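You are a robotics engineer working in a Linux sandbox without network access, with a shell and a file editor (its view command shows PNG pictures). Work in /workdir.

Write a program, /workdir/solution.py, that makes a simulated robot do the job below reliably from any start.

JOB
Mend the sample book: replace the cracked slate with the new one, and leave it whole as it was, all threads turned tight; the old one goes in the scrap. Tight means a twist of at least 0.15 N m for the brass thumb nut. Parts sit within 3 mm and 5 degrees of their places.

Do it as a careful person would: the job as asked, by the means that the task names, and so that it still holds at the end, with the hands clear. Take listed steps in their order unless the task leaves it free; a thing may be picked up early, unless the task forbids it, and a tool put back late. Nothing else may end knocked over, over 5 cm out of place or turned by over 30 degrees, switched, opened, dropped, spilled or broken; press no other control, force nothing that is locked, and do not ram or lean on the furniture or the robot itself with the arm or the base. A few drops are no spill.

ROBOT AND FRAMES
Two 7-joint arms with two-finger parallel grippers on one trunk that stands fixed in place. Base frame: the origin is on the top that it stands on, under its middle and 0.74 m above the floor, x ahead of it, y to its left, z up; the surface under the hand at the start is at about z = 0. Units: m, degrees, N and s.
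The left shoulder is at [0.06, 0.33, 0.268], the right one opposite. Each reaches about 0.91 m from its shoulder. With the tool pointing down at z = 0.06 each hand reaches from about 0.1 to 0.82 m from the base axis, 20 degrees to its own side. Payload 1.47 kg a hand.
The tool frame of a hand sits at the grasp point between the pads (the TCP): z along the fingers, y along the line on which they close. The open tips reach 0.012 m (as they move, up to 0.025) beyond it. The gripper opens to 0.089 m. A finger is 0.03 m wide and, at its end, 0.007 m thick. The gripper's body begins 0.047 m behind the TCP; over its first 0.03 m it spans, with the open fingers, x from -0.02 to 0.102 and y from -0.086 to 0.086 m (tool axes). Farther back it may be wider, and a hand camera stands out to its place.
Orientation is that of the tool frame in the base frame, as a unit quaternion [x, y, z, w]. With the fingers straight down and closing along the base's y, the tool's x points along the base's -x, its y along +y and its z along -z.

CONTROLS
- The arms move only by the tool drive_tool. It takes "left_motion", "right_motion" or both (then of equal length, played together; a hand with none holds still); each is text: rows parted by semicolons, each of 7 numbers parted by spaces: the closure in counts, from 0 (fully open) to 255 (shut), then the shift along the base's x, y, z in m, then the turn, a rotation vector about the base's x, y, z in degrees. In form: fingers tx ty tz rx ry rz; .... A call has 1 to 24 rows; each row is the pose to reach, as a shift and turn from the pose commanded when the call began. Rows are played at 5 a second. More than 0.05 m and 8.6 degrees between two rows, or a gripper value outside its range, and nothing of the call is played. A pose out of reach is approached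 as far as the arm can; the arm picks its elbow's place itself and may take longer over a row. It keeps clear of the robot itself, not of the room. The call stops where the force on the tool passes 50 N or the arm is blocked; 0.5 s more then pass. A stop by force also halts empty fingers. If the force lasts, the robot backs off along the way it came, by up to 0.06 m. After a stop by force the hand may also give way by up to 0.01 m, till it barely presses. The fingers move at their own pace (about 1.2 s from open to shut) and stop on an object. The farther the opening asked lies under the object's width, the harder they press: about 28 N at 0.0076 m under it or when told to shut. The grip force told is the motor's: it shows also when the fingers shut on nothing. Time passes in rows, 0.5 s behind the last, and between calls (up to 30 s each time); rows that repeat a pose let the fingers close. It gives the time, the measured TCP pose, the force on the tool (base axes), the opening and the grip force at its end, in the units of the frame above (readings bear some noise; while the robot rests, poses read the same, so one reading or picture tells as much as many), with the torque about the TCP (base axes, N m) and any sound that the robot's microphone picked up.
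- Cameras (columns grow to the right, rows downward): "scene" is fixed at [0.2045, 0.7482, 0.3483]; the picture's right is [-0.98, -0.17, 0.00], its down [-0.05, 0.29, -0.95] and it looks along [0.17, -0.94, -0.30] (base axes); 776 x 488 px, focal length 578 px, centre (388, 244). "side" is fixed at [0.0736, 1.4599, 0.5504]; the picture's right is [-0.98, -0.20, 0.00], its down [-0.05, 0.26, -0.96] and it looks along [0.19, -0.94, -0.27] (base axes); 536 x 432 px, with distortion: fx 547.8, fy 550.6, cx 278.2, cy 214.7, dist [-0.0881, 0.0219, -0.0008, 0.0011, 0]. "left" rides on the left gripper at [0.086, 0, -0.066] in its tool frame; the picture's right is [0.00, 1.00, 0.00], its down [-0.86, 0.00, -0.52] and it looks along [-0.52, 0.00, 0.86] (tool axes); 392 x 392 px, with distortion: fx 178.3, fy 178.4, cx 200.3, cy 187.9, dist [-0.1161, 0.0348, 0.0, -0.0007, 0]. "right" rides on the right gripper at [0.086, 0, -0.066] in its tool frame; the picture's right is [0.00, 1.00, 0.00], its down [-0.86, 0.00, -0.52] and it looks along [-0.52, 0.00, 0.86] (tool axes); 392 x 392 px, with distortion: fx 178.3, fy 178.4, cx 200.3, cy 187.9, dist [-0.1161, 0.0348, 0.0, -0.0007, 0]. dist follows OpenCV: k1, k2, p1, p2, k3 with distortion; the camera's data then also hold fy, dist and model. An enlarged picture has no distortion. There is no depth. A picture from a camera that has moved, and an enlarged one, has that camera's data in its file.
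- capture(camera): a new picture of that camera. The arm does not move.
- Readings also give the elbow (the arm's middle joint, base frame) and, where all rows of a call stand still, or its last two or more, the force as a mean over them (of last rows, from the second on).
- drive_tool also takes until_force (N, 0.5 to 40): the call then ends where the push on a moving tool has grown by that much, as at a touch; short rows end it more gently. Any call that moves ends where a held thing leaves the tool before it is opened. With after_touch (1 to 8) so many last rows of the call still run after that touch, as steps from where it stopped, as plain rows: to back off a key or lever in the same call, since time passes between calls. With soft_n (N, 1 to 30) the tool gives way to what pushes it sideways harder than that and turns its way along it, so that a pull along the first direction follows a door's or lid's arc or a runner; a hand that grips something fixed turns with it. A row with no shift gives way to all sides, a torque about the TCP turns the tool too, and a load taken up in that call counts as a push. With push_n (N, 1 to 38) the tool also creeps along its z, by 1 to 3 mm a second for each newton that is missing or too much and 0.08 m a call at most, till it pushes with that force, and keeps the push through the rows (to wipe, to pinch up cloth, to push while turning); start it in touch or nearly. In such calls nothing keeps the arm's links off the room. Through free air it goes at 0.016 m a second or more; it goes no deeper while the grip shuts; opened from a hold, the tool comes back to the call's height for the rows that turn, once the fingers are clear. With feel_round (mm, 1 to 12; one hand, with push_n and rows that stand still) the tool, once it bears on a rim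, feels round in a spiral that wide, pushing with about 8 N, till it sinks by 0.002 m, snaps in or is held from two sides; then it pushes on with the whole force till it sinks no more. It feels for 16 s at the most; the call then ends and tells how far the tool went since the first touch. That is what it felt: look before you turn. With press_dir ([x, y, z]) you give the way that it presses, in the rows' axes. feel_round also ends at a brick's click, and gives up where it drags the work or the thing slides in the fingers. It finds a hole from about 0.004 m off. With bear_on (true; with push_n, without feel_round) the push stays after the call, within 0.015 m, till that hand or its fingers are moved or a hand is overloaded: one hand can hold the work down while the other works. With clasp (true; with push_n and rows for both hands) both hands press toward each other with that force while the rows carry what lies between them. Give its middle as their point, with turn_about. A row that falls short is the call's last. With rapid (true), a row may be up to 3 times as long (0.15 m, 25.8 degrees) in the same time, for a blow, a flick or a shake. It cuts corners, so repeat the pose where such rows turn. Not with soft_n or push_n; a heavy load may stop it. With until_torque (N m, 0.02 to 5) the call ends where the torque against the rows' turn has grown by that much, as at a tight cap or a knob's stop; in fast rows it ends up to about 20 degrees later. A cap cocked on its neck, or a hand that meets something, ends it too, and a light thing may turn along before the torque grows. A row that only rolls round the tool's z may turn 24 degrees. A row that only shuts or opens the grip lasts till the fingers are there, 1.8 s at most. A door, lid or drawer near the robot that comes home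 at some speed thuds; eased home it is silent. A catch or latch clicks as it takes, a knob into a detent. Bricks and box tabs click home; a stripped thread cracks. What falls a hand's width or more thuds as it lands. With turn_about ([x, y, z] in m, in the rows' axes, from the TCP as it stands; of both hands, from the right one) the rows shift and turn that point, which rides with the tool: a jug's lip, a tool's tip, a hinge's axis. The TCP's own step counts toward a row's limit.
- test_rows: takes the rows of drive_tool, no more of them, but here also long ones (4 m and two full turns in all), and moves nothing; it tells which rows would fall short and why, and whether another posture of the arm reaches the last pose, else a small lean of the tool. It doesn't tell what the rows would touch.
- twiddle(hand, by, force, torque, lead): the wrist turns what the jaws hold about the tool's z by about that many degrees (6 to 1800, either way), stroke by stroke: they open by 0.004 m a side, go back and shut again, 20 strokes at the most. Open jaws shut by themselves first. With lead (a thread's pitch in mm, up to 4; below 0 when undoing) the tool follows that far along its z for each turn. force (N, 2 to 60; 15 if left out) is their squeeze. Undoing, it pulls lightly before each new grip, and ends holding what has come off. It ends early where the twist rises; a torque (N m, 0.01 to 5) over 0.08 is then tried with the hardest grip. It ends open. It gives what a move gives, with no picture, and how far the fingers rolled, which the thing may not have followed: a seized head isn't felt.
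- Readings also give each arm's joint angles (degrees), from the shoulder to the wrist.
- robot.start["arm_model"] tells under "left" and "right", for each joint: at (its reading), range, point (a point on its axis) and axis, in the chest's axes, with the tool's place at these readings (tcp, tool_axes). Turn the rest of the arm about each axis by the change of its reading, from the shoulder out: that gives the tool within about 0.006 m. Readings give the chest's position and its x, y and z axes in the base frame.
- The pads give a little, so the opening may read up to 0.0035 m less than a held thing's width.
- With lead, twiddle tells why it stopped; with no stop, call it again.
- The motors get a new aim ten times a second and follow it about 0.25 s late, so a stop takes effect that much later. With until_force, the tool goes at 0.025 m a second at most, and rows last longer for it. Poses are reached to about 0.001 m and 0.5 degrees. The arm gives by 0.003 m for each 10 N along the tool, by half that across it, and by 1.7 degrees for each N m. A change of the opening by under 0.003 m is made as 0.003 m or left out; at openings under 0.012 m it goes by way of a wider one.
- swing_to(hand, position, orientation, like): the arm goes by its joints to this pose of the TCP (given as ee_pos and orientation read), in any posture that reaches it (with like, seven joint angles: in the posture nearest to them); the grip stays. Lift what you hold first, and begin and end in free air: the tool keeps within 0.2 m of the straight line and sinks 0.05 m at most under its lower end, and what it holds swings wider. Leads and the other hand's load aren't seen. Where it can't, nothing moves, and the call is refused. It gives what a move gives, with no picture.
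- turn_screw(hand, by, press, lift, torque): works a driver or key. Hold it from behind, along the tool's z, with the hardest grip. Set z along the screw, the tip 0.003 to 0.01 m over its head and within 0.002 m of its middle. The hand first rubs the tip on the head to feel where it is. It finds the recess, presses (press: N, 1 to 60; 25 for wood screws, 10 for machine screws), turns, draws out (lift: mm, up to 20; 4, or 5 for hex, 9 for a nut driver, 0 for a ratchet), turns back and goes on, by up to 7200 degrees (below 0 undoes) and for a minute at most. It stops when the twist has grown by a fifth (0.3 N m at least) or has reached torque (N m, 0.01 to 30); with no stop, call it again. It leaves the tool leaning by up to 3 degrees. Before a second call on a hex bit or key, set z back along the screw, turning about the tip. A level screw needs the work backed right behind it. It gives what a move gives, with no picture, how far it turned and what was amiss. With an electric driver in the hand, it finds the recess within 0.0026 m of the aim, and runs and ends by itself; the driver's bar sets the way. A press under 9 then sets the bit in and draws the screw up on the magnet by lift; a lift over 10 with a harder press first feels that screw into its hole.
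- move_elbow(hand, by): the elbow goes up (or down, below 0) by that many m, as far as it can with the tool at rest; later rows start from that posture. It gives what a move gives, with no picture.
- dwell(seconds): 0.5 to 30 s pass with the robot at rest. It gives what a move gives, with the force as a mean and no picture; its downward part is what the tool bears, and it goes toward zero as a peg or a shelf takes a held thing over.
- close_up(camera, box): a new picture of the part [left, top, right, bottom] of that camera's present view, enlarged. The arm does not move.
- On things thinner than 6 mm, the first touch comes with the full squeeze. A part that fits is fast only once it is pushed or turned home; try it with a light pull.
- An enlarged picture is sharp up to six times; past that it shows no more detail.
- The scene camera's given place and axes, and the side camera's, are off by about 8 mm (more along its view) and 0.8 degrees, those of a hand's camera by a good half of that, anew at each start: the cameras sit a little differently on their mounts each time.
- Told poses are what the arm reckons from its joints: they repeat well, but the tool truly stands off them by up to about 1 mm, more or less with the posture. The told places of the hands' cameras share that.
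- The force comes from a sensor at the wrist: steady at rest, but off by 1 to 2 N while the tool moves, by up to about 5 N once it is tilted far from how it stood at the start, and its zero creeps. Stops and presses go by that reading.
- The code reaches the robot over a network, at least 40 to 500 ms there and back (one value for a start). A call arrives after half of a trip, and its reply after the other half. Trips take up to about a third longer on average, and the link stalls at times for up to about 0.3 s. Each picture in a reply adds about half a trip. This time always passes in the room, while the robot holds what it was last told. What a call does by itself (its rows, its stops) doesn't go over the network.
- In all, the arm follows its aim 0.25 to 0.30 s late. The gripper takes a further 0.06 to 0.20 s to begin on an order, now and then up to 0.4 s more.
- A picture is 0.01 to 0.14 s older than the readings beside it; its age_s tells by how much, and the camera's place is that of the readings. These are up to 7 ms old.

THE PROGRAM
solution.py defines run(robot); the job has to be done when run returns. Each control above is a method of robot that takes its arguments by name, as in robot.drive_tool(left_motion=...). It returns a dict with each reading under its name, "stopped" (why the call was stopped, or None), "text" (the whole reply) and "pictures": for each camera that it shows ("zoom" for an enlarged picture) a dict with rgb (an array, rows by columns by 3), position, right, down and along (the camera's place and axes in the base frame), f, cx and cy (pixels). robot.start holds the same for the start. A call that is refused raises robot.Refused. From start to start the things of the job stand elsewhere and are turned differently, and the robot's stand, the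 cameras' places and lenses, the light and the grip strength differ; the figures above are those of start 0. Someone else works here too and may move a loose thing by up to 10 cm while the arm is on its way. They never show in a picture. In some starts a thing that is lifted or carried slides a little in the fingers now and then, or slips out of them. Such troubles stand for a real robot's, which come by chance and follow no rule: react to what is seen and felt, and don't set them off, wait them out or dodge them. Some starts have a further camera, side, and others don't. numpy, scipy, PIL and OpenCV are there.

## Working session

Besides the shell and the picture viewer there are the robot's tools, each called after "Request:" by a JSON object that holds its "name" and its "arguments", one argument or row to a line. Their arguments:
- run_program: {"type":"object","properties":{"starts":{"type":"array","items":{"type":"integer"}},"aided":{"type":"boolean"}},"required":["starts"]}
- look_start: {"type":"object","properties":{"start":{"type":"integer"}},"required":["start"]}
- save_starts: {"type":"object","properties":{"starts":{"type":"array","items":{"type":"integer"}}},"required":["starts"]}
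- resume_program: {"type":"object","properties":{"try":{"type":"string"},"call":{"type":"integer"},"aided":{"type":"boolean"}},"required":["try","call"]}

Start 0 reads:
time_s: 0.0
left_ee_pos: [0.3904, 0.0301, 0.3078]
left_orientation: [0.0, 1.0, 0.0, 0.0]
left_wrist_force: [0.0, 0.0, 0.0]
left_moment: [0.0, 0.0, 0.0]
left_grip_width: 0.0888
left_gripper_force: 0.0
left_joint angles: [32.6, -6.5, 9.1, 110.9, 1.1, 75.6, -138.6]
left_elbow: [0.0709, 0.3129, 0.5651]
right_ee_pos: [0.4072, -0.2785, 0.2808]
right_orientation: [0.0, 1.0, 0.0, 0.0]
right_wrist_force: [0.0, 0.0, 0.0]
right_moment: [0.0, 0.0, 0.0]
right_grip_width: 0.0888
right_gripper_force: 0.1
right_joint angles: [83.1, -51.2, -52.6, 129.1, -38.3, 88.4, -135.0]
right_elbow: [0.0769, -0.5419, 0.476]
chest position: [-0.0002, -0.0001, 0.2679]
chest axes: [[1.0, 0.0004, 0.0], [-0.0004, 1.0, 0.0], [0.0, 0.0, 1.0]]
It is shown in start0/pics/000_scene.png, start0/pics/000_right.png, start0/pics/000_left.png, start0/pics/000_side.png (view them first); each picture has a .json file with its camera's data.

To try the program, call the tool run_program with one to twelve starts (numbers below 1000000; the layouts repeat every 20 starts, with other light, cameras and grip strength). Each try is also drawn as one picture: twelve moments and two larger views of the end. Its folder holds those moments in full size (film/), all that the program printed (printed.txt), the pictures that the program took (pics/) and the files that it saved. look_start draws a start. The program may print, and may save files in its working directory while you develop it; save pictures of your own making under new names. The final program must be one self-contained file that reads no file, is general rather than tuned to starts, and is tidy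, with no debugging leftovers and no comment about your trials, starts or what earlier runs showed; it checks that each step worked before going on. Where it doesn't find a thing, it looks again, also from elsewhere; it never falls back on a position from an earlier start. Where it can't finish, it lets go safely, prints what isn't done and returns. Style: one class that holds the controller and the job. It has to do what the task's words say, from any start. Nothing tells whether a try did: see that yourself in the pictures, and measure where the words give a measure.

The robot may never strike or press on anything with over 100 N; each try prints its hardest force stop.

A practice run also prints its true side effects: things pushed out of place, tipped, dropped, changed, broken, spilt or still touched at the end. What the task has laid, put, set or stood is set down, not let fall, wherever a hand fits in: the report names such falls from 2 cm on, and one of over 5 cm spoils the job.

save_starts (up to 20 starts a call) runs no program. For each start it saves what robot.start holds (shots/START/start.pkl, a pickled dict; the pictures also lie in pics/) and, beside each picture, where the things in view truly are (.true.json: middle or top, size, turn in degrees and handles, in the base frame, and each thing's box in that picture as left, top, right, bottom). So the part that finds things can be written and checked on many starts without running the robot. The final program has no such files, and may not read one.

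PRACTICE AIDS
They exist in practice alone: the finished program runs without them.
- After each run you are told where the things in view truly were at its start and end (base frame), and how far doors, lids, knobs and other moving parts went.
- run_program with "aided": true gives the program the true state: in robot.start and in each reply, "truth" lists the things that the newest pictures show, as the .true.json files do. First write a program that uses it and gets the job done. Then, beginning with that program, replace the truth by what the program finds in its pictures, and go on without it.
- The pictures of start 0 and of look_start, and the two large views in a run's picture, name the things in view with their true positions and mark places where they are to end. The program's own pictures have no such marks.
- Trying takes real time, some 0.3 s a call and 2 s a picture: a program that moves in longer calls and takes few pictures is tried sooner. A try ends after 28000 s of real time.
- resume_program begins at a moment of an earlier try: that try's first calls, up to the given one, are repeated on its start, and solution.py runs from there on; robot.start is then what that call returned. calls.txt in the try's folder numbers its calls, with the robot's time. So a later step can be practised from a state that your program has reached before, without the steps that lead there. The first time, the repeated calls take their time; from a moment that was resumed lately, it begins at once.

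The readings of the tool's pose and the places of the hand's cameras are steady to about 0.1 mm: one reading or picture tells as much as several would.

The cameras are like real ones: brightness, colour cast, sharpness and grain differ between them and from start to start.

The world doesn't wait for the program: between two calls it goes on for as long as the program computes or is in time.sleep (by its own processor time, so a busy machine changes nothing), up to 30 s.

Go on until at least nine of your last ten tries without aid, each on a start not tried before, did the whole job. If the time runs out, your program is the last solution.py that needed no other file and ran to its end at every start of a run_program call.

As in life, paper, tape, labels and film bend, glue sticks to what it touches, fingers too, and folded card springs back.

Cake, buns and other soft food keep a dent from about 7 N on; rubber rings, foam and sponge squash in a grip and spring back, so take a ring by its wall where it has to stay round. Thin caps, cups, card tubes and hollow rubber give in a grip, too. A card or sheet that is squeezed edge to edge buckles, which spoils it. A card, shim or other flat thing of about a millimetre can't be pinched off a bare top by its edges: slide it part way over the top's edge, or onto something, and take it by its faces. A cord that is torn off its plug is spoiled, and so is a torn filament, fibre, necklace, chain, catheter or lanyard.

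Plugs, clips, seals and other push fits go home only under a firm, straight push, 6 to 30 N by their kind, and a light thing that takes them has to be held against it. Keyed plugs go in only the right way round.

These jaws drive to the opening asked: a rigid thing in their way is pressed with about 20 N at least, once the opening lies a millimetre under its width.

```bash
cd /workdir; ls -laR . | head -60; cat start0/pics/*.json | head -150; nproc; free -g
```

```text
.:
total 16
drwxr-xr-x  4 agent agent 4096 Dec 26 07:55 .
drwxr-xr-x 22 root  root  4096 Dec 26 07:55 ..
drwxr-xr-x  2 agent agent 4096 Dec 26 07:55 pics
drwxr-xr-x  3 agent agent 4096 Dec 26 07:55 start0

./pics:
total 8
drwxr-xr-x 2 agent agent 4096 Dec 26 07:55 .
drwxr-xr-x 4 agent agent 4096 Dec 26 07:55 ..

./start0:
total 12
drwxr-xr-x 3 agent agent 4096 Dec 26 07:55 .
drwxr-xr-x 4 agent agent 4096 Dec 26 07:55 ..
drwxr-xr-x 2 agent agent 4096 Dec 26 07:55 pics

./start0/pics:
total 1416
drwxr-xr-x 2 agent agent   4096 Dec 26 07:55 .
drwxr-xr-x 3 agent agent   4096 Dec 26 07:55 ..
-rw-r--r-- 1 agent agent    272 Jan  1  1970 000_left.json
-rw-r--r-- 1 agent agent 220386 Jan  1  1970 000_left.png
-rw-r--r-- 1 agent agent    272 Jan  1  1970 000_right.json
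-rw-r--r-- 1 agent agent 244413 Jan  1  1970 000_right.png
-rw-r--r-- 1 agent agent    196 Jan  1  1970 000_scene.json
-rw-r--r-- 1 agent agent 594035 Jan  1  1970 000_scene.png
-rw-r--r-- 1 agent agent    276 Jan  1  1970 000_side.json
-rw-r--r-- 1 agent agent 357452 Jan  1  1970 000_side.png
{"position": [0.3042, 0.0299, 0.3749], "right": [-0.0002, 1.0, 0.0016], "down": [0.8557, -0.0005, 0.5175], "along": [0.5175, 0.0015, -0.8557], "f": 178.3, "cx": 200.3, "cy": 187.9, "fy": 178.4, "dist": [-0.1161, 0.0348, 0.0, -0.0007, 0], "model": "radial", "age_s": 0.051}{"position": [0.3206, -0.2789, 0.3476], "right": [0.0001, 1.0, 0.0021], "down": [0.8557, -0.0012, 0.5175], "along": [0.5175, 0.0017, -0.8557], "f": 178.3, "cx": 200.3, "cy": 187.9, "fy": 178.4, "dist": [-0.1161, 0.0348, 0.0, -0.0007, 0], "model": "radial", "age_s": 0.044}{"position": [0.2045, 0.7482, 0.3483], "right": [-0.9848, -0.1739, 0.0], "down": [-0.0518, 0.2935, -0.9545], "along": [0.166, -0.94, -0.2981], "f": 578.1, "cx": 388.0, "cy": 244.0, "age_s": 0.034}{"position": [0.0736, 1.4599, 0.5504], "right": [-0.9802, -0.198, 0.0], "down": [-0.0526, 0.2606, -0.964], "along": [0.1909, -0.9449, -0.2658], "f": 547.8, "cx": 278.2, "cy": 214.7, "fy": 550.6, "dist": [-0.0881, 0.0219, -0.0008, 0.0011, 0], "model": "radial", "age_s": 0.055}2
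               total        used        free      shared  buff/cache   available
Mem:               3           0           3           0           0           3
Swap:              0           0           0
```

View /workdir/start0/pics/000_scene.png

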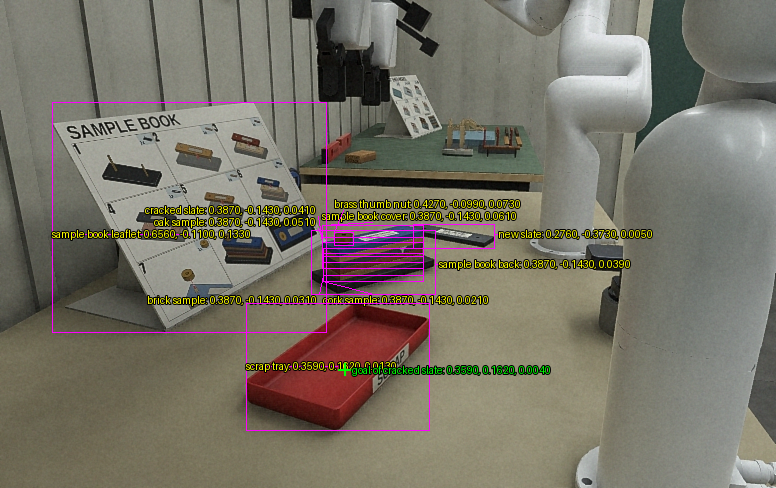

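View /workdir/start0/pics/000_right.png

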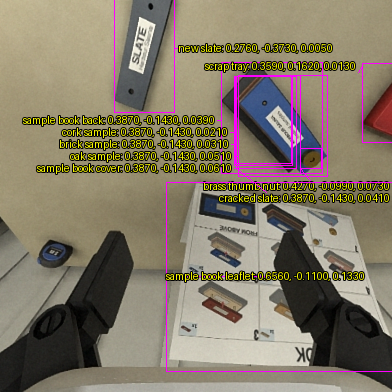

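View /workdir/start0/pics/000_left.png

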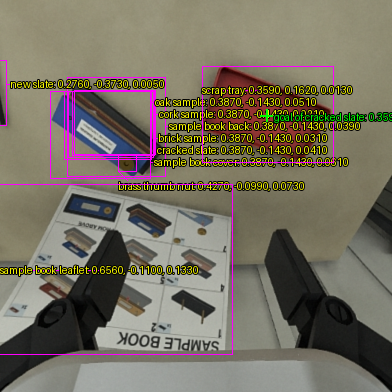

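View /workdir/start0/pics/000_side.png

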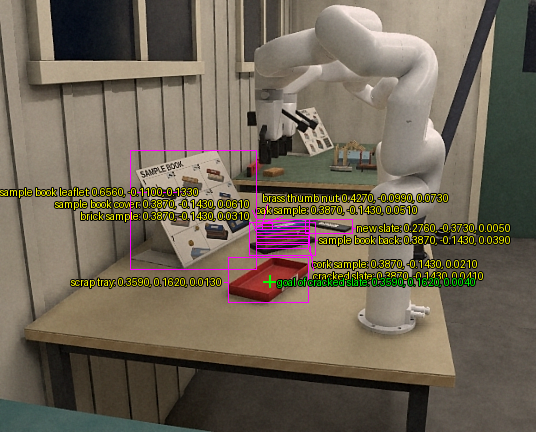

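Request:
{"name": "save_starts", "arguments": {
  "starts": [0,1,2,3,4,5,6,7,8,9,10,11,12,13,14,15,16,17,18,19]
}}

```text
shots/0: start.pkl, pics/000_scene.true.json, pics/000_right.true.json, pics/000_left.true.json, pics/000_side.true.json
shots/1: start.pkl, pics/000_scene.true.json, pics/000_right.true.json, pics/000_left.true.json, pics/000_side.true.json
shots/2: start.pkl, pics/000_scene.true.json, pics/000_right.true.json, pics/000_left.true.json, pics/000_side.true.json
shots/3: start.pkl, pics/000_scene.true.json, pics/000_right.true.json, pics/000_left.true.json, pics/000_side.true.json
shots/4: start.pkl, pics/000_scene.true.json, pics/000_right.true.json, pics/000_left.true.json, pics/000_side.true.json
shots/5: start.pkl, pics/000_scene.true.json, pics/000_right.true.json, pics/000_left.true.json, pics/000_side.true.json
shots/6: start.pkl, pics/000_scene.true.json, pics/000_right.true.json, pics/000_left.true.json, pics/000_side.true.json
shots/7: start.pkl, pics/000_scene.true.json, pics/000_right.true.json, pics/000_left.true.json, pics/000_side.true.json
shots/8: start.pkl, pics/000_scene.true.json, pics/000_right.true.json, pics/000_left.true.json, pics/000_side.true.json
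shots/9: start.pkl, pics/000_scene.true.json, pics/000_right.true.json, pics/000_left.true.json, pics/000_side.true.json
shots/10: start.pkl, pics/000_scene.true.json, pics/000_right.true.json, pics/000_left.true.json, pics/000_side.true.json
shots/11: start.pkl, pics/000_scene.true.json, pics/000_right.true.json, pics/000_left.true.json, pics/000_side.true.json
shots/12: start.pkl, pics/000_scene.true.json, pics/000_right.true.json, pics/000_left.true.json, pics/000_side.true.json
shots/13: start.pkl, pics/000_scene.true.json, pics/000_right.true.json, pics/000_left.true.json, pics/000_side.true.json
shots/14: start.pkl, pics/000_scene.true.json, pics/000_right.true.json, pics/000_left.true.json, pics/000_side.true.json
shots/15: start.pkl, pics/000_scene.true.json, pics/000_right.true.json, pics/000_left.true.json, pics/000_side.true.json
shots/16: start.pkl, pics/000_scene.true.json, pics/000_right.true.json, pics/000_left.true.json, pics/000_side.true.json
shots/17: start.pkl, pics/000_scene.true.json, pics/000_right.true.json, pics/000_left.true.json, pics/000_side.true.json
shots/18: start.pkl, pics/000_scene.true.json, pics/000_right.true.json, pics/000_left.true.json, pics/000_side.true.json
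shots/19: start.pkl, pics/000_scene.true.json, pics/000_right.true.json, pics/000_left.true.json, pics/000_side.true.json
```

```bash
cd /workdir; ls shots/0 shots/0/pics; cat shots/0/pics/000_scene.true.json; echo; python3 -c "
import pickle
s=pickle.load(open('shots/0/start.pkl','rb'))
for k,v in s.items():
    if k=='pictures':
        for c,p in v.items(): print(c,{a:(b if a!='rgb' else b.shape) for a,b in p.items()})
    else: print(k,':',v)
"; python3 -c "import cv2,scipy,numpy,sys;print(cv2.__version__,scipy.__version__,numpy.__version__,sys.version)"; pip list 2>/dev/null
```

```text
shots/0:
pics
start.pkl

shots/0/pics:
000_left.json
000_left.png
000_left.true.json
000_right.json
000_right.png
000_right.true.json
000_scene.json
000_scene.png
000_scene.true.json
000_side.json
000_side.png
000_side.true.json
{"time_s": 0.0, "things": [{"name": "sample book back", "centre": [0.387, -0.143, 0.039], "size": [0.2, 0.08, 0.078], "yaw": -132.0, "tilt": 0, "foot_top_z": [0.0, 0.078], "box": [311, 230, 435, 294]}, {"name": "cork sample", "centre": [0.387, -0.143, 0.021], "size": [0.17, 0.05, 0.01], "yaw": -132.0, "tilt": 0, "foot_top_z": [0.016, 0.026], "box": [323, 253, 423, 281]}, {"name": "brick sample", "centre": [0.387, -0.143, 0.031], "size": [0.17, 0.05, 0.01], "yaw": -132.0, "tilt": 0, "foot_top_z": [0.026, 0.036], "box": [323, 248, 423, 275]}, {"name": "new slate", "centre": [0.276, -0.373, 0.005], "size": [0.17, 0.05, 0.01], "yaw": 157.0, "tilt": 0, "foot_top_z": [0.0, 0.01], "box": [413, 224, 494, 248]}, {"name": "oak sample", "centre": [0.387, -0.143, 0.051], "size": [0.17, 0.05, 0.01], "yaw": -132.0, "tilt": 0, "foot_top_z": [0.046, 0.056], "box": [322, 237, 423, 262]}, {"name": "sample book cover", "centre": [0.387, -0.143, 0.061], "size": [0.17, 0.05, 0.01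], "yaw": -132.0, "tilt": 0, "foot_top_z": [0.056, 0.066], "box": [322, 225, 423, 256]}, {"name": "brass thumb nut", "centre": [0.427, -0.099, 0.073], "size": [0.03, 0.03, 0.014], "yaw": -132.0, "tilt": 0, "foot_top_z": [0.066, 0.08], "box": [334, 232, 353, 245]}, {"name": "cracked slate", "centre": [0.387, -0.143, 0.041], "size": [0.17, 0.05, 0.01], "yaw": -132.0, "tilt": 0, "foot_top_z": [0.036, 0.046], "box": [322, 242, 423, 268]}, {"name": "scrap", "top": [0.359, 0.162, 0.004], "size": [0.224, 0.109], "yaw": -107.0}, {"name": "scrap tray", "centre": [0.359, 0.162, 0.013], "size": [0.23, 0.115, 0.026], "yaw": -107.0, "tilt": 0, "foot_top_z": [0.0, 0.026], "box": [246, 303, 429, 430]}, {"name": "sample book leaflet", "centre": [0.656, -0.11, 0.133], "size": [0.42, 0.193, 0.265], "yaw": -104.0, "tilt": 0, "foot_top_z": [0.0, 0.265], "box": [52, 102, 326, 332]}]}
stopped : None
text : time_s: 0.0
left_ee_pos: [0.3904, 0.0301, 0.3078]
left_orientation: [0.0, 1.0, 0.0, 0.0]
left_wrist_force: [0.0, 0.0, 0.0]
left_moment: [0.0, 0.0, 0.0]
left_grip_width: 0.0888
left_gripper_force: 0.0
left_joint angles: [32.6, -6.5, 9.1, 110.9, 1.1, 75.6, -138.6]
left_elbow: [0.0709, 0.3129, 0.5651]
right_ee_pos: [0.4072, -0.2785, 0.2808]
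right_orientation: [0.0, 1.0, 0.0, 0.0]
right_wrist_force: [0.0, 0.0, 0.0]
right_moment: [0.0, 0.0, 0.0]
right_grip_width: 0.0888
right_gripper_force: 0.1
right_joint angles: [83.1, -51.2, -52.6, 129.1, -38.3, 88.4, -135.0]
right_elbow: [0.0769, -0.5419, 0.476]
chest position: [-0.0002, -0.0001, 0.2679]
chest axes: [[1.0, 0.0004, 0.0], [-0.0004, 1.0, 0.0], [0.0, 0.0, 1.0]]
time_s : 0.0
left_ee_pos : [0.3904, 0.0301, 0.3078]
left_orientation : [0.0, 1.0, 0.0, 0.0]
left_wrist_force : [0.0, 0.0, 0.0]
left_moment : [0.0, 0.0, 0.0]
left_grip_width : 0.0888
left_gripper_force : 0.0
left_joint angles : [32.6, -6.5, 9.1, 110.9, 1.1, 75.6, -138.6]
left_elbow : [0.0709, 0.3129, 0.5651]
right_ee_pos : [0.4072, -0.2785, 0.2808]
right_orientation : [0.0, 1.0, 0.0, 0.0]
right_wrist_force : [0.0, 0.0, 0.0]
right_moment : [0.0, 0.0, 0.0]
right_grip_width : 0.0888
right_gripper_force : 0.1
right_joint angles : [83.1, -51.2, -52.6, 129.1, -38.3, 88.4, -135.0]
right_elbow : [0.0769, -0.5419, 0.476]
chest position : [-0.0002, -0.0001, 0.2679]
chest axes : [[1.0, 0.0004, 0.0], [-0.0004, 1.0, 0.0], [0.0, 0.0, 1.0]]
scene {'position': array([0.2045, 0.7482, 0.3483]), 'right': array([-0.9848, -0.1739,  0.    ]), 'down': array([-0.0518,  0.2935, -0.9545]), 'along': array([ 0.166 , -0.94  , -0.2981]), 'f': 578.1, 'cx': 388.0, 'cy': 244.0, 'age_s': 0.034, 'rgb': (488, 776, 3)}
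right {'position': array([ 0.3206, -0.2789,  0.3476]), 'right': array([1.0e-04, 1.0e+00, 2.1e-03]), 'down': array([ 0.8557, -0.0012,  0.5175]), 'along': array([ 0.5175,  0.0017, -0.8557]), 'f': 178.3, 'cx': 200.3, 'cy': 187.9, 'fy': 178.4, 'dist': array([-0.1161,  0.0348,  0.    , -0.0007,  0.    ]), 'model': 'radial', 'age_s': 0.044, 'rgb': (392, 392, 3)}
left {'position': array([0.3042, 0.0299, 0.3749]), 'right': array([-2.0e-04,  1.0e+00,  1.6e-03]), 'down': array([ 8.557e-01, -5.000e-04,  5.175e-01]), 'along': array([ 0.5175,  0.0015, -0.8557]), 'f': 178.3, 'cx': 200.3, 'cy': 187.9, 'fy': 178.4, 'dist': array([-0.1161,  0.0348,  0.    , -0.0007,  0.    ]), 'model': 'radial', 'age_s': 0.051, 'rgb': (392, 392, 3)}
side {'position': array([0.0736, 1.4599, 0.5504]), 'right': array([-0.9802, -0.198 ,  0.    ]), 'down': array([-0.0526,  0.2606, -0.964 ]), 'along': array([ 0.1909, -0.9449, -0.2658]), 'f': 547.8, 'cx': 278.2, 'cy': 214.7, 'fy': 550.6, 'dist': array([-0.0881,  0.0219, -0.0008,  0.0011,  0.    ]), 'model': 'radial', 'age_s': 0.055, 'rgb': (432, 536, 3)}
arm_model : {'left': {'at': [32.55, -6.52, 9.12, 110.86, 1.07, 75.57, -138.64], 'range': [[-175.0, 175.0], [-116.0, 118.0], [-175.0, 175.0], [-3.0, 181.0], [-175.0, 175.0], [-95.0, 178.0], [-175.0, 175.0]], 'point': [[0.06, 0.33, 0.0], [0.06, 0.33, 0.0], [0.032, 0.3479, 0.2911], [0.0709, 0.3132, 0.297], [0.3335, 0.0802, 0.2867], [0.3335, 0.0802, 0.2867], [0.3905, 0.03, 0.1897]], 'axis': [[0.0, 0.0, -1.0], [0.5381, 0.8429, 0.0], [0.0956, -0.0611, -0.9935], [0.664, 0.7475, 0.018], [-0.727, 0.6398, 0.2492], [0.6606, 0.7507, -0.0001], [0.0001, 0.0, 1.0]], 'slides': [False, False, False, False, False, False, False], 'tcp': [0.3905, 0.03, 0.0399], 'tool_axes': [[-1.0, -0.0003, 0.0001], [-0.0003, 1.0, 0.0], [-0.0001,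 0.0, -1.0]]}, 'right': {'at': [83.11, -51.21, -52.63, 129.1, -38.28, 88.39, -134.99], 'range': [[-175.0, 175.0], [-116.0, 118.0], [-175.0, 175.0], [-3.0, 181.0], [-175.0, 175.0], [-95.0, 178.0], [-175.0, 175.0]], 'point': [[0.06, -0.33, 0.0], [0.06, -0.33, 0.0], [0.0326, -0.5567, 0.1836], [0.0764, -0.5419, 0.2084], [0.3536, -0.3325, 0.2596], [0.3536, -0.3325, 0.2596], [0.4073, -0.2788, 0.1626]], 'axis': [[0.0, 0.0, 1.0], [-0.9928, 0.12, 0.0], [-0.0935, -0.7738, 0.6264], [-0.5428, 0.5671, 0.6195], [0.7067, 0.707, -0.028], [-0.7072, 0.707, 0.0004], [-0.0002, 0.0004, -1.0]], 'slides': [False, False, False, False, False, False, False], 'tcp': [0.4073, -0.2787, 0.0128], 'tool_axes': [[-1.0, -0.0001, 0.0002], [-0.0001, 1.0, 0.0004], [-0.0002, 0.0004, -1.0]]}}
4.12.0 1.16.1 2.3.5 3.13.15 (main, Aug  5 2026, 12:25:43) [GCC 15.3.0]
```

```bash
cd /workdir; cat > tools_ls.py <<'E'
import json,glob,pickle,sys
for s in range(20):
    th={}
    for c in ['scene','side','left','right']:
        try: d=json.load(open(f'shots/{s}/pics/000_{c}.true.json'))
        except: continue
        for t in d['things']: th[t['name']]=t
    st=pickle.load(open(f'shots/{s}/start.pkl','rb'))
    print('==',s,list(st['pictures']),st['left_ee_pos'],st['right_ee_pos'],st['chest position'], st['pictures']['scene']['position'], st['pictures']['scene']['f'], st['pictures']['scene']['rgb'].shape, st['pictures']['left']['f'], st['pictures']['left']['rgb'].shape)
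    for n,t in sorted(th.items(),key=lambda a:a[1].get('foot_top_z',[9])[0]):
        if n=='scrap': continue
        print('   ',n,t.get('centre'),t.get('size'),t.get('yaw'),t.get('foot_top_z'))
E
python3 tools_ls.py
```

```text
== 0 ['scene', 'right', 'left', 'side'] [0.3904, 0.0301, 0.3078] [0.4072, -0.2785, 0.2808] [-0.0002, -0.0001, 0.2679] [0.2045 0.7482 0.3483] 578.1 (488, 776, 3) 178.3 (392, 392, 3)
    sample book back [0.387, -0.143, 0.039] [0.2, 0.08, 0.078] -132.0 [0.0, 0.078]
    new slate [0.276, -0.373, 0.005] [0.17, 0.05, 0.01] 157.0 [0.0, 0.01]
    scrap tray [0.359, 0.162, 0.013] [0.23, 0.115, 0.026] -107.0 [0.0, 0.026]
    sample book leaflet [0.656, -0.11, 0.133] [0.42, 0.193, 0.265] -104.0 [0.0, 0.265]
    cork sample [0.387, -0.143, 0.021] [0.17, 0.05, 0.01] -132.0 [0.016, 0.026]
    brick sample [0.387, -0.143, 0.031] [0.17, 0.05, 0.01] -132.0 [0.026, 0.036]
    cracked slate [0.387, -0.143, 0.041] [0.17, 0.05, 0.01] -132.0 [0.036, 0.046]
    oak sample [0.387, -0.143, 0.051] [0.17, 0.05, 0.01] -132.0 [0.046, 0.056]
    sample book cover [0.387, -0.143, 0.061] [0.17, 0.05, 0.01] -132.0 [0.056, 0.066]
    brass thumb nut [0.427, -0.099, 0.073] [0.03, 0.03, 0.014] -132.0 [0.066, 0.08]
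== 1 ['scene', 'right', 'left', 'side'] [0.3665, 0.1377, 0.3073] [0.3683, -0.1339, 0.3471] [0.0002, -0.0, 0.2681] [ 0.1391 -0.6473  0.6833] 670.4 (488, 776, 3) 178.3 (392, 392, 3)
    sample book back [0.449, -0.022, 0.039] [0.2, 0.08, 0.078] -111.0 [0.0, 0.078]
    new slate [0.18, -0.165, 0.005] [0.17, 0.05, 0.01] -85.0 [0.0, 0.01]
    scrap tray [0.254, 0.089, 0.013] [0.23, 0.115, 0.026] -103.0 [0.0, 0.026]
    sample book leaflet [0.671, -0.046, 0.133] [0.42, 0.193, 0.265] -84.0 [0.0, 0.265]
    cork sample [0.449, -0.022, 0.021] [0.17, 0.05, 0.01] -111.0 [0.016, 0.026]
    brick sample [0.449, -0.022, 0.031] [0.17, 0.05, 0.01] -111.0 [0.026, 0.036]
    cracked slate [0.449, -0.022, 0.041] [0.17, 0.05, 0.01] -111.0 [0.036, 0.046]
    oak sample [0.449, -0.022, 0.051] [0.17, 0.05, 0.01] -111.0 [0.046, 0.056]
    sample book cover [0.449, -0.022, 0.061] [0.17, 0.05, 0.01] -111.0 [0.056, 0.066]
    brass thumb nut [0.471, 0.034, 0.073] [0.03, 0.03, 0.014] -111.0 [0.066, 0.08]
== 2 ['scene', 'right', 'left', 'side'] [0.5381, -0.0085, 0.2566] [0.4223, -0.4818, 0.3115] [-0.0, 0.0001, 0.268] [0.1608 0.7644 0.3395] 576.0 (488, 776, 3) 178.3 (392, 392, 3)
    sample book back [0.255, -0.207, 0.039] [0.2, 0.08, 0.078] -160.0 [0.0, 0.078]
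    new slate [0.282, -0.39, 0.005] [0.17, 0.05, 0.01] 108.0 [0.0, 0.01]
    sample book leaflet [0.563, -0.027, 0.133] [0.42, 0.193, 0.265] -103.0 [0.0, 0.265]
    tape measure [0.63, -0.7, 0.033] [0.072, 0.032, 0.067] -115.0 [0.0, 0.067]
    scrap tray [0.236, 0.165, 0.013] [0.23, 0.115, 0.026] -74.0 [0.0, 0.026]
    cork sample [0.255, -0.207, 0.021] [0.17, 0.05, 0.01] -160.0 [0.016, 0.026]
    brick sample [0.255, -0.207, 0.031] [0.17, 0.05, 0.01] -160.0 [0.026, 0.036]
    cracked slate [0.255, -0.207, 0.041] [0.17, 0.05, 0.01] -160.0 [0.036, 0.046]
    oak sample [0.255, -0.207, 0.051] [0.17, 0.05, 0.01] -160.0 [0.046, 0.056]
    sample book cover [0.255, -0.207, 0.061] [0.17, 0.05, 0.01] -160.0 [0.056, 0.066]
    brass thumb nut [0.312, -0.187, 0.073] [0.03, 0.03, 0.014] -160.0 [0.066, 0.08]
== 3 ['scene', 'right', 'left', 'side'] [0.3884, -0.05, 0.3214] [0.4041, -0.4964, 0.285] [0.0001, -0.0002, 0.2679] [-0.1598 -0.6053  0.7874] 670.4 (488, 776, 3) 178.3 (392, 392, 3)
    sample book back [0.285, -0.27, 0.039] [0.2, 0.08, 0.078] -111.0 [0.0, 0.078]
    new slate [0.313, -0.499, 0.005] [0.17, 0.05, 0.01] 2.0 [0.0, 0.01]
    sample book leaflet [0.608, -0.083, 0.133] [0.42, 0.193, 0.265] -99.0 [0.0, 0.265]
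    scrap tray [0.368, 0.113, 0.013] [0.23, 0.115, 0.026] -109.0 [0.0, 0.026]
    cork sample [0.285, -0.27, 0.021] [0.17, 0.05, 0.01] -111.0 [0.016, 0.026]
    brick sample [0.285, -0.27, 0.031] [0.17, 0.05, 0.01] -111.0 [0.026, 0.036]
    cracked slate [0.285, -0.27, 0.041] [0.17, 0.05, 0.01] -111.0 [0.036, 0.046]
    oak sample [0.285, -0.27, 0.051] [0.17, 0.05, 0.01] -111.0 [0.046, 0.056]
    sample book cover [0.285, -0.27, 0.061] [0.17, 0.05, 0.01] -111.0 [0.056, 0.066]
    brass thumb nut [0.306, -0.214, 0.073] [0.03, 0.03, 0.014] -111.0 [0.066, 0.08]
== 4 ['scene', 'right', 'left', 'side'] [0.3904, -0.0342, 0.3332] [0.3776, -0.4703, 0.3495] [-0.0, -0.0, 0.2679] [-0.071   0.281   0.8364] 578.2 (488, 776, 3) 178.3 (392, 392, 3)
    sample book back [0.193, -0.188, 0.039] [0.2, 0.08, 0.078] -93.0 [0.0, 0.078]
    new slate [0.345, -0.288, 0.005] [0.17, 0.05, 0.01] -110.0 [0.0, 0.01]
    scrap tray [0.326, 0.061, 0.013] [0.23, 0.115, 0.026] -103.0 [0.0, 0.026]
    sample book leaflet [0.609, -0.197, 0.133] [0.42, 0.193, 0.265] -77.0 [0.0, 0.265]
    cork sample [0.193, -0.188, 0.021] [0.17, 0.05, 0.01] -93.0 [0.016, 0.026]
    brick sample [0.193, -0.188, 0.031] [0.17, 0.05, 0.01] -93.0 [0.026, 0.036]
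    cracked slate [0.193, -0.188, 0.041] [0.17, 0.05, 0.01] -93.0 [0.036, 0.046]
    oak sample [0.193, -0.188, 0.051] [0.17, 0.05, 0.01] -93.0 [0.046, 0.056]
    sample book cover [0.193, -0.188, 0.061] [0.17, 0.05, 0.01] -93.0 [0.056, 0.066]
    brass thumb nut [0.196, -0.128, 0.073] [0.03, 0.03, 0.014] -93.0 [0.066, 0.08]
== 5 ['scene', 'right', 'left', 'side'] [0.4947, -0.014, 0.2605] [0.4016, -0.4402, 0.3162] [0.0001, 0.0, 0.2681] [0.0469 0.3281 0.87  ] 537.8 (488, 776, 3) 178.3 (392, 392, 3)
    sample book back [0.272, -0.234, 0.039] [0.2, 0.08, 0.078] -139.0 [0.0, 0.078]
    new slate [0.209, -0.483, 0.005] [0.17, 0.05, 0.01] 45.0 [0.0, 0.01]
    sample book leaflet [0.553, -0.317, 0.133] [0.42, 0.193, 0.265] -96.0 [0.0, 0.265]
    scrap tray [0.177, 0.068, 0.013] [0.23, 0.115, 0.026] -99.0 [0.0, 0.026]
    cork sample [0.272, -0.234, 0.021] [0.17, 0.05, 0.01] -139.0 [0.016, 0.026]
    brick sample [0.272, -0.234, 0.031] [0.17, 0.05, 0.01] -139.0 [0.026, 0.036]
    cracked slate [0.272, -0.234, 0.041] [0.17, 0.05, 0.01] -139.0 [0.036, 0.046]
    oak sample [0.272, -0.234, 0.051] [0.17, 0.05, 0.01] -139.0 [0.046, 0.056]
    sample book cover [0.272, -0.234, 0.061] [0.17, 0.05, 0.01] -139.0 [0.056, 0.066]
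    brass thumb nut [0.317, -0.194, 0.073] [0.03, 0.03, 0.014] -139.0 [0.066, 0.08]
== 6 ['scene', 'right', 'left', 'side'] [0.4606, -0.043, 0.2327] [0.4362, -0.4699, 0.2998] [0.0, 0.0, 0.2682] [-0.238  -1.2398  0.5284] 670.4 (488, 776, 3) 178.3 (392, 392, 3)
    sample book back [0.317, -0.246, 0.039] [0.2, 0.08, 0.078] -38.0 [0.0, 0.078]
    new slate [0.259, -0.479, 0.005] [0.17, 0.05, 0.01] -140.0 [0.0, 0.01]
    scrap tray [0.326, 0.018, 0.013] [0.23, 0.115, 0.026] -74.0 [0.0, 0.026]
    sample book leaflet [0.604, -0.375, 0.133] [0.42, 0.193, 0.265] -94.0 [0.0, 0.265]
    cork sample [0.317, -0.246, 0.021] [0.17, 0.05, 0.01] -38.0 [0.016, 0.026]
    brick sample [0.317, -0.246, 0.031] [0.17, 0.05, 0.01] -38.0 [0.026, 0.036]
    cracked slate [0.317, -0.246, 0.041] [0.17, 0.05, 0.01] -38.0 [0.036, 0.046]
    oak sample [0.317, -0.246, 0.051] [0.17, 0.05, 0.01] -38.0 [0.046, 0.056]
    sample book cover [0.317, -0.246, 0.061] [0.17, 0.05, 0.01] -38.0 [0.056, 0.066]
    brass thumb nut [0.27, -0.208, 0.073] [0.03, 0.03, 0.014] -38.0 [0.066, 0.08]
== 7 ['scene', 'right', 'left', 'side'] [0.3821, 0.0867, 0.3508] [0.3592, -0.1566, 0.3452] [-0.0001, 0.0001, 0.2678] [ 0.07   -0.7844  0.6427] 545.9 (488, 776, 3) 178.3 (392, 392, 3)
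    sample book back [0.211, -0.052, 0.039] [0.2, 0.08, 0.078] -86.0 [0.0, 0.078]
    new slate [0.258, -0.379, 0.005] [0.17, 0.05, 0.01] -177.0 [0.0, 0.01]
    scrap tray [0.422, 0.078, 0.013] [0.23, 0.115, 0.026] -122.0 [0.0, 0.026]
    sample book leaflet [0.652, -0.19, 0.133] [0.42, 0.193, 0.265] -92.0 [0.0, 0.265]
    cork sample [0.211, -0.052, 0.021] [0.17, 0.05, 0.01] -86.0 [0.016, 0.026]
    brick sample [0.211, -0.052, 0.031] [0.17, 0.05, 0.01] -86.0 [0.026, 0.036]
    cracked slate [0.211, -0.052, 0.041] [0.17, 0.05, 0.01] -86.0 [0.036, 0.046]
    oak sample [0.211, -0.052, 0.051] [0.17, 0.05, 0.01] -86.0 [0.046, 0.056]
    sample book cover [0.211, -0.052, 0.061] [0.17, 0.05, 0.01] -86.0 [0.056, 0.066]
    brass thumb nut [0.207, 0.008, 0.073] [0.03, 0.03, 0.014] -86.0 [0.066, 0.08]
== 8 ['scene', 'right', 'left', 'side'] [0.3883, 0.0547, 0.3107] [0.4401, -0.3898, 0.2589] [-0.0001, 0.0002, 0.2679] [-0.0583 -0.9084  0.3468] 627.9 (488, 776, 3) 178.3 (392, 392, 3)
    sample book back [0.343, -0.161, 0.039] [0.2, 0.08, 0.078] -45.0 [0.0, 0.078]
    new slate [0.204, -0.405, 0.005] [0.17, 0.05, 0.01] 64.0 [0.0, 0.01]
    sample book leaflet [0.562, -0.258, 0.133] [0.42, 0.193, 0.265] -90.0 [0.0, 0.265]
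    scrap tray [0.285, 0.159, 0.013] [0.23, 0.115, 0.026] -56.0 [0.0, 0.026]
    cork sample [0.343, -0.161, 0.021] [0.17, 0.05, 0.01] -45.0 [0.016, 0.026]
    brick sample [0.343, -0.161, 0.031] [0.17, 0.05, 0.01] -45.0 [0.026, 0.036]
    cracked slate [0.343, -0.161, 0.041] [0.17, 0.05, 0.01] -45.0 [0.036, 0.046]
    oak sample [0.343, -0.161, 0.051] [0.17, 0.05, 0.01] -45.0 [0.046, 0.056]
    sample book cover [0.343, -0.161, 0.061] [0.17, 0.05, 0.01] -45.0 [0.056, 0.066]
    brass thumb nut [0.301, -0.119, 0.073] [0.03, 0.03, 0.014] -45.0 [0.066, 0.08]
== 9 ['scene', 'right', 'left', 'side'] [0.559, 0.0715, 0.2708] [0.4057, -0.281, 0.2977] [-0.0, 0.0, 0.268] [0.5721 0.6851 0.6339] 640.7 (488, 776, 3) 178.3 (392, 392, 3)
    sample book back [0.171, -0.083, 0.039] [0.2, 0.08, 0.078] -103.0 [0.0, 0.078]
    new slate [0.361, -0.035, 0.005] [0.17, 0.05, 0.01] 179.0 [0.0, 0.01]
    sample book leaflet [0.599, -0.127, 0.133] [0.42, 0.193, 0.265] -88.0 [0.0, 0.265]
    scrap tray [0.222, 0.202, 0.013] [0.23, 0.115, 0.026] -75.0 [0.0, 0.026]
    cork sample [0.171, -0.083, 0.021] [0.17, 0.05, 0.01] -103.0 [0.016, 0.026]
    brick sample [0.171, -0.083, 0.031] [0.17, 0.05, 0.01] -103.0 [0.026, 0.036]
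    cracked slate [0.171, -0.083, 0.041] [0.17, 0.05, 0.01] -103.0 [0.036, 0.046]
    oak sample [0.171, -0.083, 0.051] [0.17, 0.05, 0.01] -103.0 [0.046, 0.056]
    sample book cover [0.171, -0.083, 0.061] [0.17, 0.05, 0.01] -103.0 [0.056, 0.066]
    brass thumb nut [0.184, -0.024, 0.073] [0.03, 0.03, 0.014] -103.0 [0.066, 0.08]
== 10 ['scene', 'right', 'left', 'side'] [0.4596, -0.0553, 0.2326] [0.4484, -0.4822, 0.3338] [-0.0, -0.0, 0.2681] [0.0596 0.2708 0.8665] 618.5 (488, 776, 3) 178.3 (392, 392, 3)
    sample book back [0.273, -0.231, 0.039] [0.2, 0.08, 0.078] -88.0 [0.0, 0.078]
    new slate [0.319, -0.396, 0.005] [0.17, 0.05, 0.01] -8.0 [0.0, 0.01]
    scrap tray [0.513, 0.05, 0.013] [0.23, 0.115, 0.026] -99.0 [0.0, 0.026]
    sample book leaflet [0.555, -0.314, 0.133] [0.42, 0.193, 0.265] -99.0 [0.0, 0.265]
    cork sample [0.273, -0.231, 0.021] [0.17, 0.05, 0.01] -88.0 [0.016, 0.026]
    brick sample [0.273, -0.231, 0.031] [0.17, 0.05, 0.01] -88.0 [0.026, 0.036]
    cracked slate [0.273, -0.231, 0.041] [0.17, 0.05, 0.01] -88.0 [0.036, 0.046]
    oak sample [0.273, -0.231, 0.051] [0.17, 0.05, 0.01] -88.0 [0.046, 0.056]
    sample book cover [0.273, -0.231, 0.061] [0.17, 0.05, 0.01] -88.0 [0.056, 0.066]
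    brass thumb nut [0.271, -0.171, 0.073] [0.03, 0.03, 0.014] -88.0 [0.066, 0.08]
== 11 ['scene', 'right', 'left', 'side'] [0.3811, 0.091, 0.3103] [0.3738, -0.2722, 0.3154] [0.0001, 0.0001, 0.268] [ 0.1829 -1.2151  0.4198] 670.4 (488, 776, 3) 178.3 (392, 392, 3)
    sample book back [0.267, -0.083, 0.039] [0.2, 0.08, 0.078] -49.0 [0.0, 0.078]
    new slate [0.359, -0.281, 0.005] [0.17, 0.05, 0.01] -163.0 [0.0, 0.01]
    scrap tray [0.441, 0.083, 0.013] [0.23, 0.115, 0.026] -89.0 [0.0, 0.026]
    sample book leaflet [0.621, 0.015, 0.133] [0.42, 0.193, 0.265] -89.0 [0.0, 0.265]
    cork sample [0.267, -0.083, 0.021] [0.17, 0.05, 0.01] -49.0 [0.016, 0.026]
    brick sample [0.267, -0.083, 0.031] [0.17, 0.05, 0.01] -49.0 [0.026, 0.036]
    cracked slate [0.267, -0.083, 0.041] [0.17, 0.05, 0.01] -49.0 [0.036, 0.046]
    oak sample [0.267, -0.083, 0.051] [0.17, 0.05, 0.01] -49.0 [0.046, 0.056]
    sample book cover [0.267, -0.083, 0.061] [0.17, 0.05, 0.01] -49.0 [0.056, 0.066]
    brass thumb nut [0.227, -0.038, 0.073] [0.03, 0.03, 0.014] -49.0 [0.066, 0.08]
== 12 ['scene', 'right', 'left', 'side'] [0.3867, 0.0609, 0.2947] [0.3552, -0.2957, 0.3335] [0.0001, -0.0001, 0.268] [-0.0084 -0.8847  0.3426] 670.4 (488, 776, 3) 178.3 (392, 392, 3)
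    sample book back [0.3, -0.147, 0.039] [0.2, 0.08, 0.078] -51.0 [0.0, 0.078]
    new slate [0.423, -0.333, 0.005] [0.17, 0.05, 0.01] -163.0 [0.0, 0.01]
    sample book leaflet [0.58, 0.035, 0.133] [0.42, 0.193, 0.265] -95.0 [0.0, 0.265]
    scrap tray [0.252, 0.202, 0.013] [0.23, 0.115, 0.026] -111.0 [0.0, 0.026]
    cork sample [0.3, -0.147, 0.021] [0.17, 0.05, 0.01] -51.0 [0.016, 0.026]
    brick sample [0.3, -0.147, 0.031] [0.17, 0.05, 0.01] -51.0 [0.026, 0.036]
    cracked slate [0.3, -0.147, 0.041] [0.17, 0.05, 0.01] -51.0 [0.036, 0.046]
    oak sample [0.3, -0.147, 0.051] [0.17, 0.05, 0.01] -51.0 [0.046, 0.056]
    sample book cover [0.3, -0.147, 0.061] [0.17, 0.05, 0.01] -51.0 [0.056, 0.066]
    brass thumb nut [0.263, -0.1, 0.073] [0.03, 0.03, 0.014] -51.0 [0.066, 0.08]
== 13 ['scene', 'right', 'left', 'side'] [0.4626, -0.0025, 0.3487] [0.458, -0.4439, 0.2957] [-0.0001, 0.0001, 0.2678] [-1.2141 -0.0455  0.7394] 670.4 (488, 776, 3) 178.3 (392, 392, 3)
    sample book back [0.356, -0.184, 0.039] [0.2, 0.08, 0.078] -78.0 [0.0, 0.078]
    new slate [0.42, -0.467, 0.005] [0.17, 0.05, 0.01] -73.0 [0.0, 0.01]
    sample book leaflet [0.571, -0.039, 0.133] [0.42, 0.193, 0.265] -43.0 [0.0, 0.265]
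    cork sample [0.356, -0.184, 0.021] [0.17, 0.05, 0.01] -78.0 [0.016, 0.026]
    brick sample [0.356, -0.184, 0.031] [0.17, 0.05, 0.01] -78.0 [0.026, 0.036]
    cracked slate [0.356, -0.184, 0.041] [0.17, 0.05, 0.01] -78.0 [0.036, 0.046]
    oak sample [0.356, -0.184, 0.051] [0.17, 0.05, 0.01] -78.0 [0.046, 0.056]
    sample book cover [0.356, -0.184, 0.061] [0.17, 0.05, 0.01] -78.0 [0.056, 0.066]
    brass thumb nut [0.344, -0.125, 0.073] [0.03, 0.03, 0.014] -78.0 [0.066, 0.08]
== 14 ['scene', 'right', 'left', 'side'] [0.4574, 0.0678, 0.232] [0.3675, -0.2823, 0.3255] [-0.0002, 0.0, 0.2679] [0.0777 1.0531 0.5098] 670.4 (488, 776, 3) 178.3 (392, 392, 3)
    sample book back [0.236, -0.135, 0.039] [0.2, 0.08, 0.078] -150.0 [0.0, 0.078]
    new slate [0.211, -0.318, 0.005] [0.17, 0.05, 0.01] -43.0 [0.0, 0.01]
    sample book leaflet [0.58, 0.014, 0.133] [0.42, 0.193, 0.265] -104.0 [0.0, 0.265]
    scrap tray [0.307, 0.133, 0.013] [0.23, 0.115, 0.026] -106.0 [0.0, 0.026]
    cork sample [0.236, -0.135, 0.021] [0.17, 0.05, 0.01] -150.0 [0.016, 0.026]
    brick sample [0.236, -0.135, 0.031] [0.17, 0.05, 0.01] -150.0 [0.026, 0.036]
    cracked slate [0.236, -0.135, 0.041] [0.17, 0.05, 0.01] -150.0 [0.036, 0.046]
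    oak sample [0.236, -0.135, 0.051] [0.17, 0.05, 0.01] -150.0 [0.046, 0.056]
    sample book cover [0.236, -0.135, 0.061] [0.17, 0.05, 0.01] -150.0 [0.056, 0.066]
    brass thumb nut [0.288, -0.106, 0.073] [0.03, 0.03, 0.014] -150.0 [0.066, 0.08]
== 15 ['scene', 'right', 'left', 'side'] [0.4531, 0.0944, 0.2825] [0.4219, -0.2997, 0.2682] [0.0, -0.0, 0.2681] [-0.1014 -0.4601  0.7313] 670.4 (488, 776, 3) 178.3 (392, 392, 3)
    sample book back [0.244, -0.09, 0.039] [0.2, 0.08, 0.078] -81.0 [0.0, 0.078]
    new slate [0.41, -0.192, 0.005] [0.17, 0.05, 0.01] 154.0 [0.0, 0.01]
    scrap tray [0.42, 0.108, 0.013] [0.23, 0.115, 0.026] -106.0 [0.0, 0.026]
    sample book leaflet [0.669, -0.11, 0.133] [0.42, 0.193, 0.265] -100.0 [0.0, 0.265]
    cork sample [0.244, -0.09, 0.021] [0.17, 0.05, 0.01] -81.0 [0.016, 0.026]
    brick sample [0.244, -0.09, 0.031] [0.17, 0.05, 0.01] -81.0 [0.026, 0.036]
    cracked slate [0.244, -0.09, 0.041] [0.17, 0.05, 0.01] -81.0 [0.036, 0.046]
    oak sample [0.244, -0.09, 0.051] [0.17, 0.05, 0.01] -81.0 [0.046, 0.056]
    sample book cover [0.244, -0.09, 0.061] [0.17, 0.05, 0.01] -81.0 [0.056, 0.066]
    brass thumb nut [0.235, -0.03, 0.073] [0.03, 0.03, 0.014] -81.0 [0.066, 0.08]
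== 16 ['scene', 'right', 'left', 'side'] [0.3845, 0.0729, 0.3521] [0.2619, -0.676, 0.2937] [-0.0001, -0.0001, 0.2681] [-0.3313  0.2853  0.7022] 670.4 (488, 776, 3) 178.3 (392, 392, 3)
    sample book back [0.248, -0.123, 0.039] [0.2, 0.08, 0.078] -85.0 [0.0, 0.078]
    new slate [0.265, -0.317, 0.005] [0.17, 0.05, 0.01] -176.0 [0.0, 0.01]
    scrap tray [0.317, 0.132, 0.013] [0.23, 0.115, 0.026] -98.0 [0.0, 0.026]
    cork sample [0.248, -0.123, 0.021] [0.17, 0.05, 0.01] -85.0 [0.016, 0.026]
    brick sample [0.248, -0.123, 0.031] [0.17, 0.05, 0.01] -85.0 [0.026, 0.036]
    cracked slate [0.248, -0.123, 0.041] [0.17, 0.05, 0.01] -85.0 [0.036, 0.046]
    oak sample [0.248, -0.123, 0.051] [0.17, 0.05, 0.01] -85.0 [0.046, 0.056]
    sample book cover [0.248, -0.123, 0.061] [0.17, 0.05, 0.01] -85.0 [0.056, 0.066]
    brass thumb nut [0.243, -0.063, 0.073] [0.03, 0.03, 0.014] -85.0 [0.066, 0.08]
== 17 ['scene', 'right', 'left', 'side'] [0.4092, 0.2148, 0.3206] [0.3741, -0.1147, 0.3417] [-0.0001, 0.0, 0.268] [ 0.1472 -0.724   0.6343] 654.0 (488, 776, 3) 178.3 (392, 392, 3)
    sample book back [0.191, -0.017, 0.039] [0.2, 0.08, 0.078] -106.0 [0.0, 0.078]
    new slate [0.318, -0.244, 0.005] [0.17, 0.05, 0.01] 131.0 [0.0, 0.01]
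    scrap tray [0.366, 0.182, 0.013] [0.23, 0.115, 0.026] -84.0 [0.0, 0.026]
    sample book leaflet [0.603, -0.107, 0.133] [0.42, 0.193, 0.265] -88.0 [0.0, 0.265]
    cork sample [0.191, -0.017, 0.021] [0.17, 0.05, 0.01] -106.0 [0.016, 0.026]
    brick sample [0.191, -0.017, 0.031] [0.17, 0.05, 0.01] -106.0 [0.026, 0.036]
    cracked slate [0.191, -0.017, 0.041] [0.17, 0.05, 0.01] -106.0 [0.036, 0.046]
    oak sample [0.191, -0.017, 0.051] [0.17, 0.05, 0.01] -106.0 [0.046, 0.056]
    sample book cover [0.191, -0.017, 0.061] [0.17, 0.05, 0.01] -106.0 [0.056, 0.066]
    brass thumb nut [0.207, 0.041, 0.073] [0.03, 0.03, 0.014] -106.0 [0.066, 0.08]
== 18 ['scene', 'right', 'left', 'side'] [0.3903, -0.0319, 0.2989] [0.3559, -0.3803, 0.3174] [-0.0, -0.0001, 0.2678] [ 0.0428 -0.7576  0.5858] 604.2 (488, 776, 3) 178.3 (392, 392, 3)
    sample book back [0.217, -0.287, 0.039] [0.2, 0.08, 0.078] -81.0 [0.0, 0.078]
    new slate [0.323, -0.214, 0.005] [0.17, 0.05, 0.01] -85.0 [0.0, 0.01]
    sample book leaflet [0.567, -0.097, 0.133] [0.42, 0.193, 0.265] -92.0 [0.0, 0.265]
    scrap tray [0.318, 0.097, 0.013] [0.23, 0.115, 0.026] -93.0 [0.0, 0.026]
    cork sample [0.217, -0.287, 0.021] [0.17, 0.05, 0.01] -81.0 [0.016, 0.026]
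    brick sample [0.217, -0.287, 0.031] [0.17, 0.05, 0.01] -81.0 [0.026, 0.036]
    cracked slate [0.217, -0.287, 0.041] [0.17, 0.05, 0.01] -81.0 [0.036, 0.046]
    oak sample [0.217, -0.287, 0.051] [0.17, 0.05, 0.01] -81.0 [0.046, 0.056]
    sample book cover [0.216, -0.287, 0.061] [0.17, 0.05, 0.01] -81.0 [0.056, 0.066]
    brass thumb nut [0.207, -0.228, 0.073] [0.03, 0.03, 0.014] -81.0 [0.066, 0.08]
== 19 ['scene', 'right', 'left', 'side'] [0.4629, -0.0053, 0.3456] [0.489, -0.4252, 0.2632] [-0.0, 0.0001, 0.268] [-0.1494  0.3076  0.8043] 662.7 (488, 776, 3) 178.3 (392, 392, 3)
    sample book back [0.273, -0.157, 0.039] [0.2, 0.08, 0.078] -76.0 [0.0, 0.078]
    new slate [0.265, -0.394, 0.005] [0.17, 0.05, 0.01] 64.0 [0.0, 0.01]
    sample book leaflet [0.622, -0.261, 0.133] [0.42, 0.193, 0.265] -75.0 [0.0, 0.265]
    scrap tray [0.327, 0.107, 0.013] [0.23, 0.115, 0.026] -99.0 [0.0, 0.026]
    tape measure [0.73, -0.7, 0.033] [0.072, 0.032, 0.067] -115.0 [0.0, 0.067]
    cork sample [0.273, -0.157, 0.021] [0.17, 0.05, 0.01] -76.0 [0.016, 0.026]
    brick sample [0.273, -0.157, 0.031] [0.17, 0.05, 0.01] -76.0 [0.026, 0.036]
    cracked slate [0.273, -0.157, 0.041] [0.17, 0.05, 0.01] -76.0 [0.036, 0.046]
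    oak sample [0.273, -0.157, 0.051] [0.17, 0.05, 0.01] -76.0 [0.046, 0.056]
    sample book cover [0.273, -0.157, 0.061] [0.17, 0.05, 0.01] -76.0 [0.056, 0.066]
    brass thumb nut [0.258, -0.098, 0.073] [0.03, 0.03, 0.014] -76.0 [0.066, 0.08]
```

```bash
cd /workdir; mkdir -p v; cat > mont.py <<'E'
import sys,cv2,numpy as np
def montage(files,cols,out,scale=1.0,labels=None):
    ims=[cv2.imread(f) if isinstance(f,str) else f for f in files]
    ims=[cv2.resize(i,None,fx=scale,fy=scale,interpolation=cv2.INTER_AREA if scale<1 else cv2.INTER_CUBIC) for i in ims]
    h=max(i.shape[0] for i in ims);w=max(i.shape[1] for i in ims)
    rows=(len(ims)+cols-1)//cols
    M=np.zeros((rows*h,cols*w,3),np.uint8)
    for k,i in enumerate(ims):
        r,c=divmod(k,cols); M[r*h:r*h+i.shape[0],c*w:c*w+i.shape[1]]=i
        lab=labels[k] if labels else (files[k].split('/')[-1] if isinstance(files[k],str) else str(k))
        cv2.putText(M,lab,(c*w+4,r*h+14),0,0.5,(0,255,255),1)
    cv2.imwrite(out,M)
if __name__=='__main__':
    montage(sys.argv[4:],int(sys.argv[2]),sys.argv[1],float(sys.argv[3]))
E
python3 -c "
from mont import *
montage([f'shots/{s}/pics/000_scene.png' for s in range(10)],3,'v/a.png',0.8,[str(s) for s in range(10)])
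montage([f'shots/{s}/pics/000_scene.png' for s in range(10,20)],3,'v/b.png',0.8,[str(s) for s in range(10,20)])
montage([f'shots/{s}/pics/000_right.png' for s in range(20)],5,'v/c.png',1,[str(s) for s in range(20)])
"
```

```text
(no output)
```

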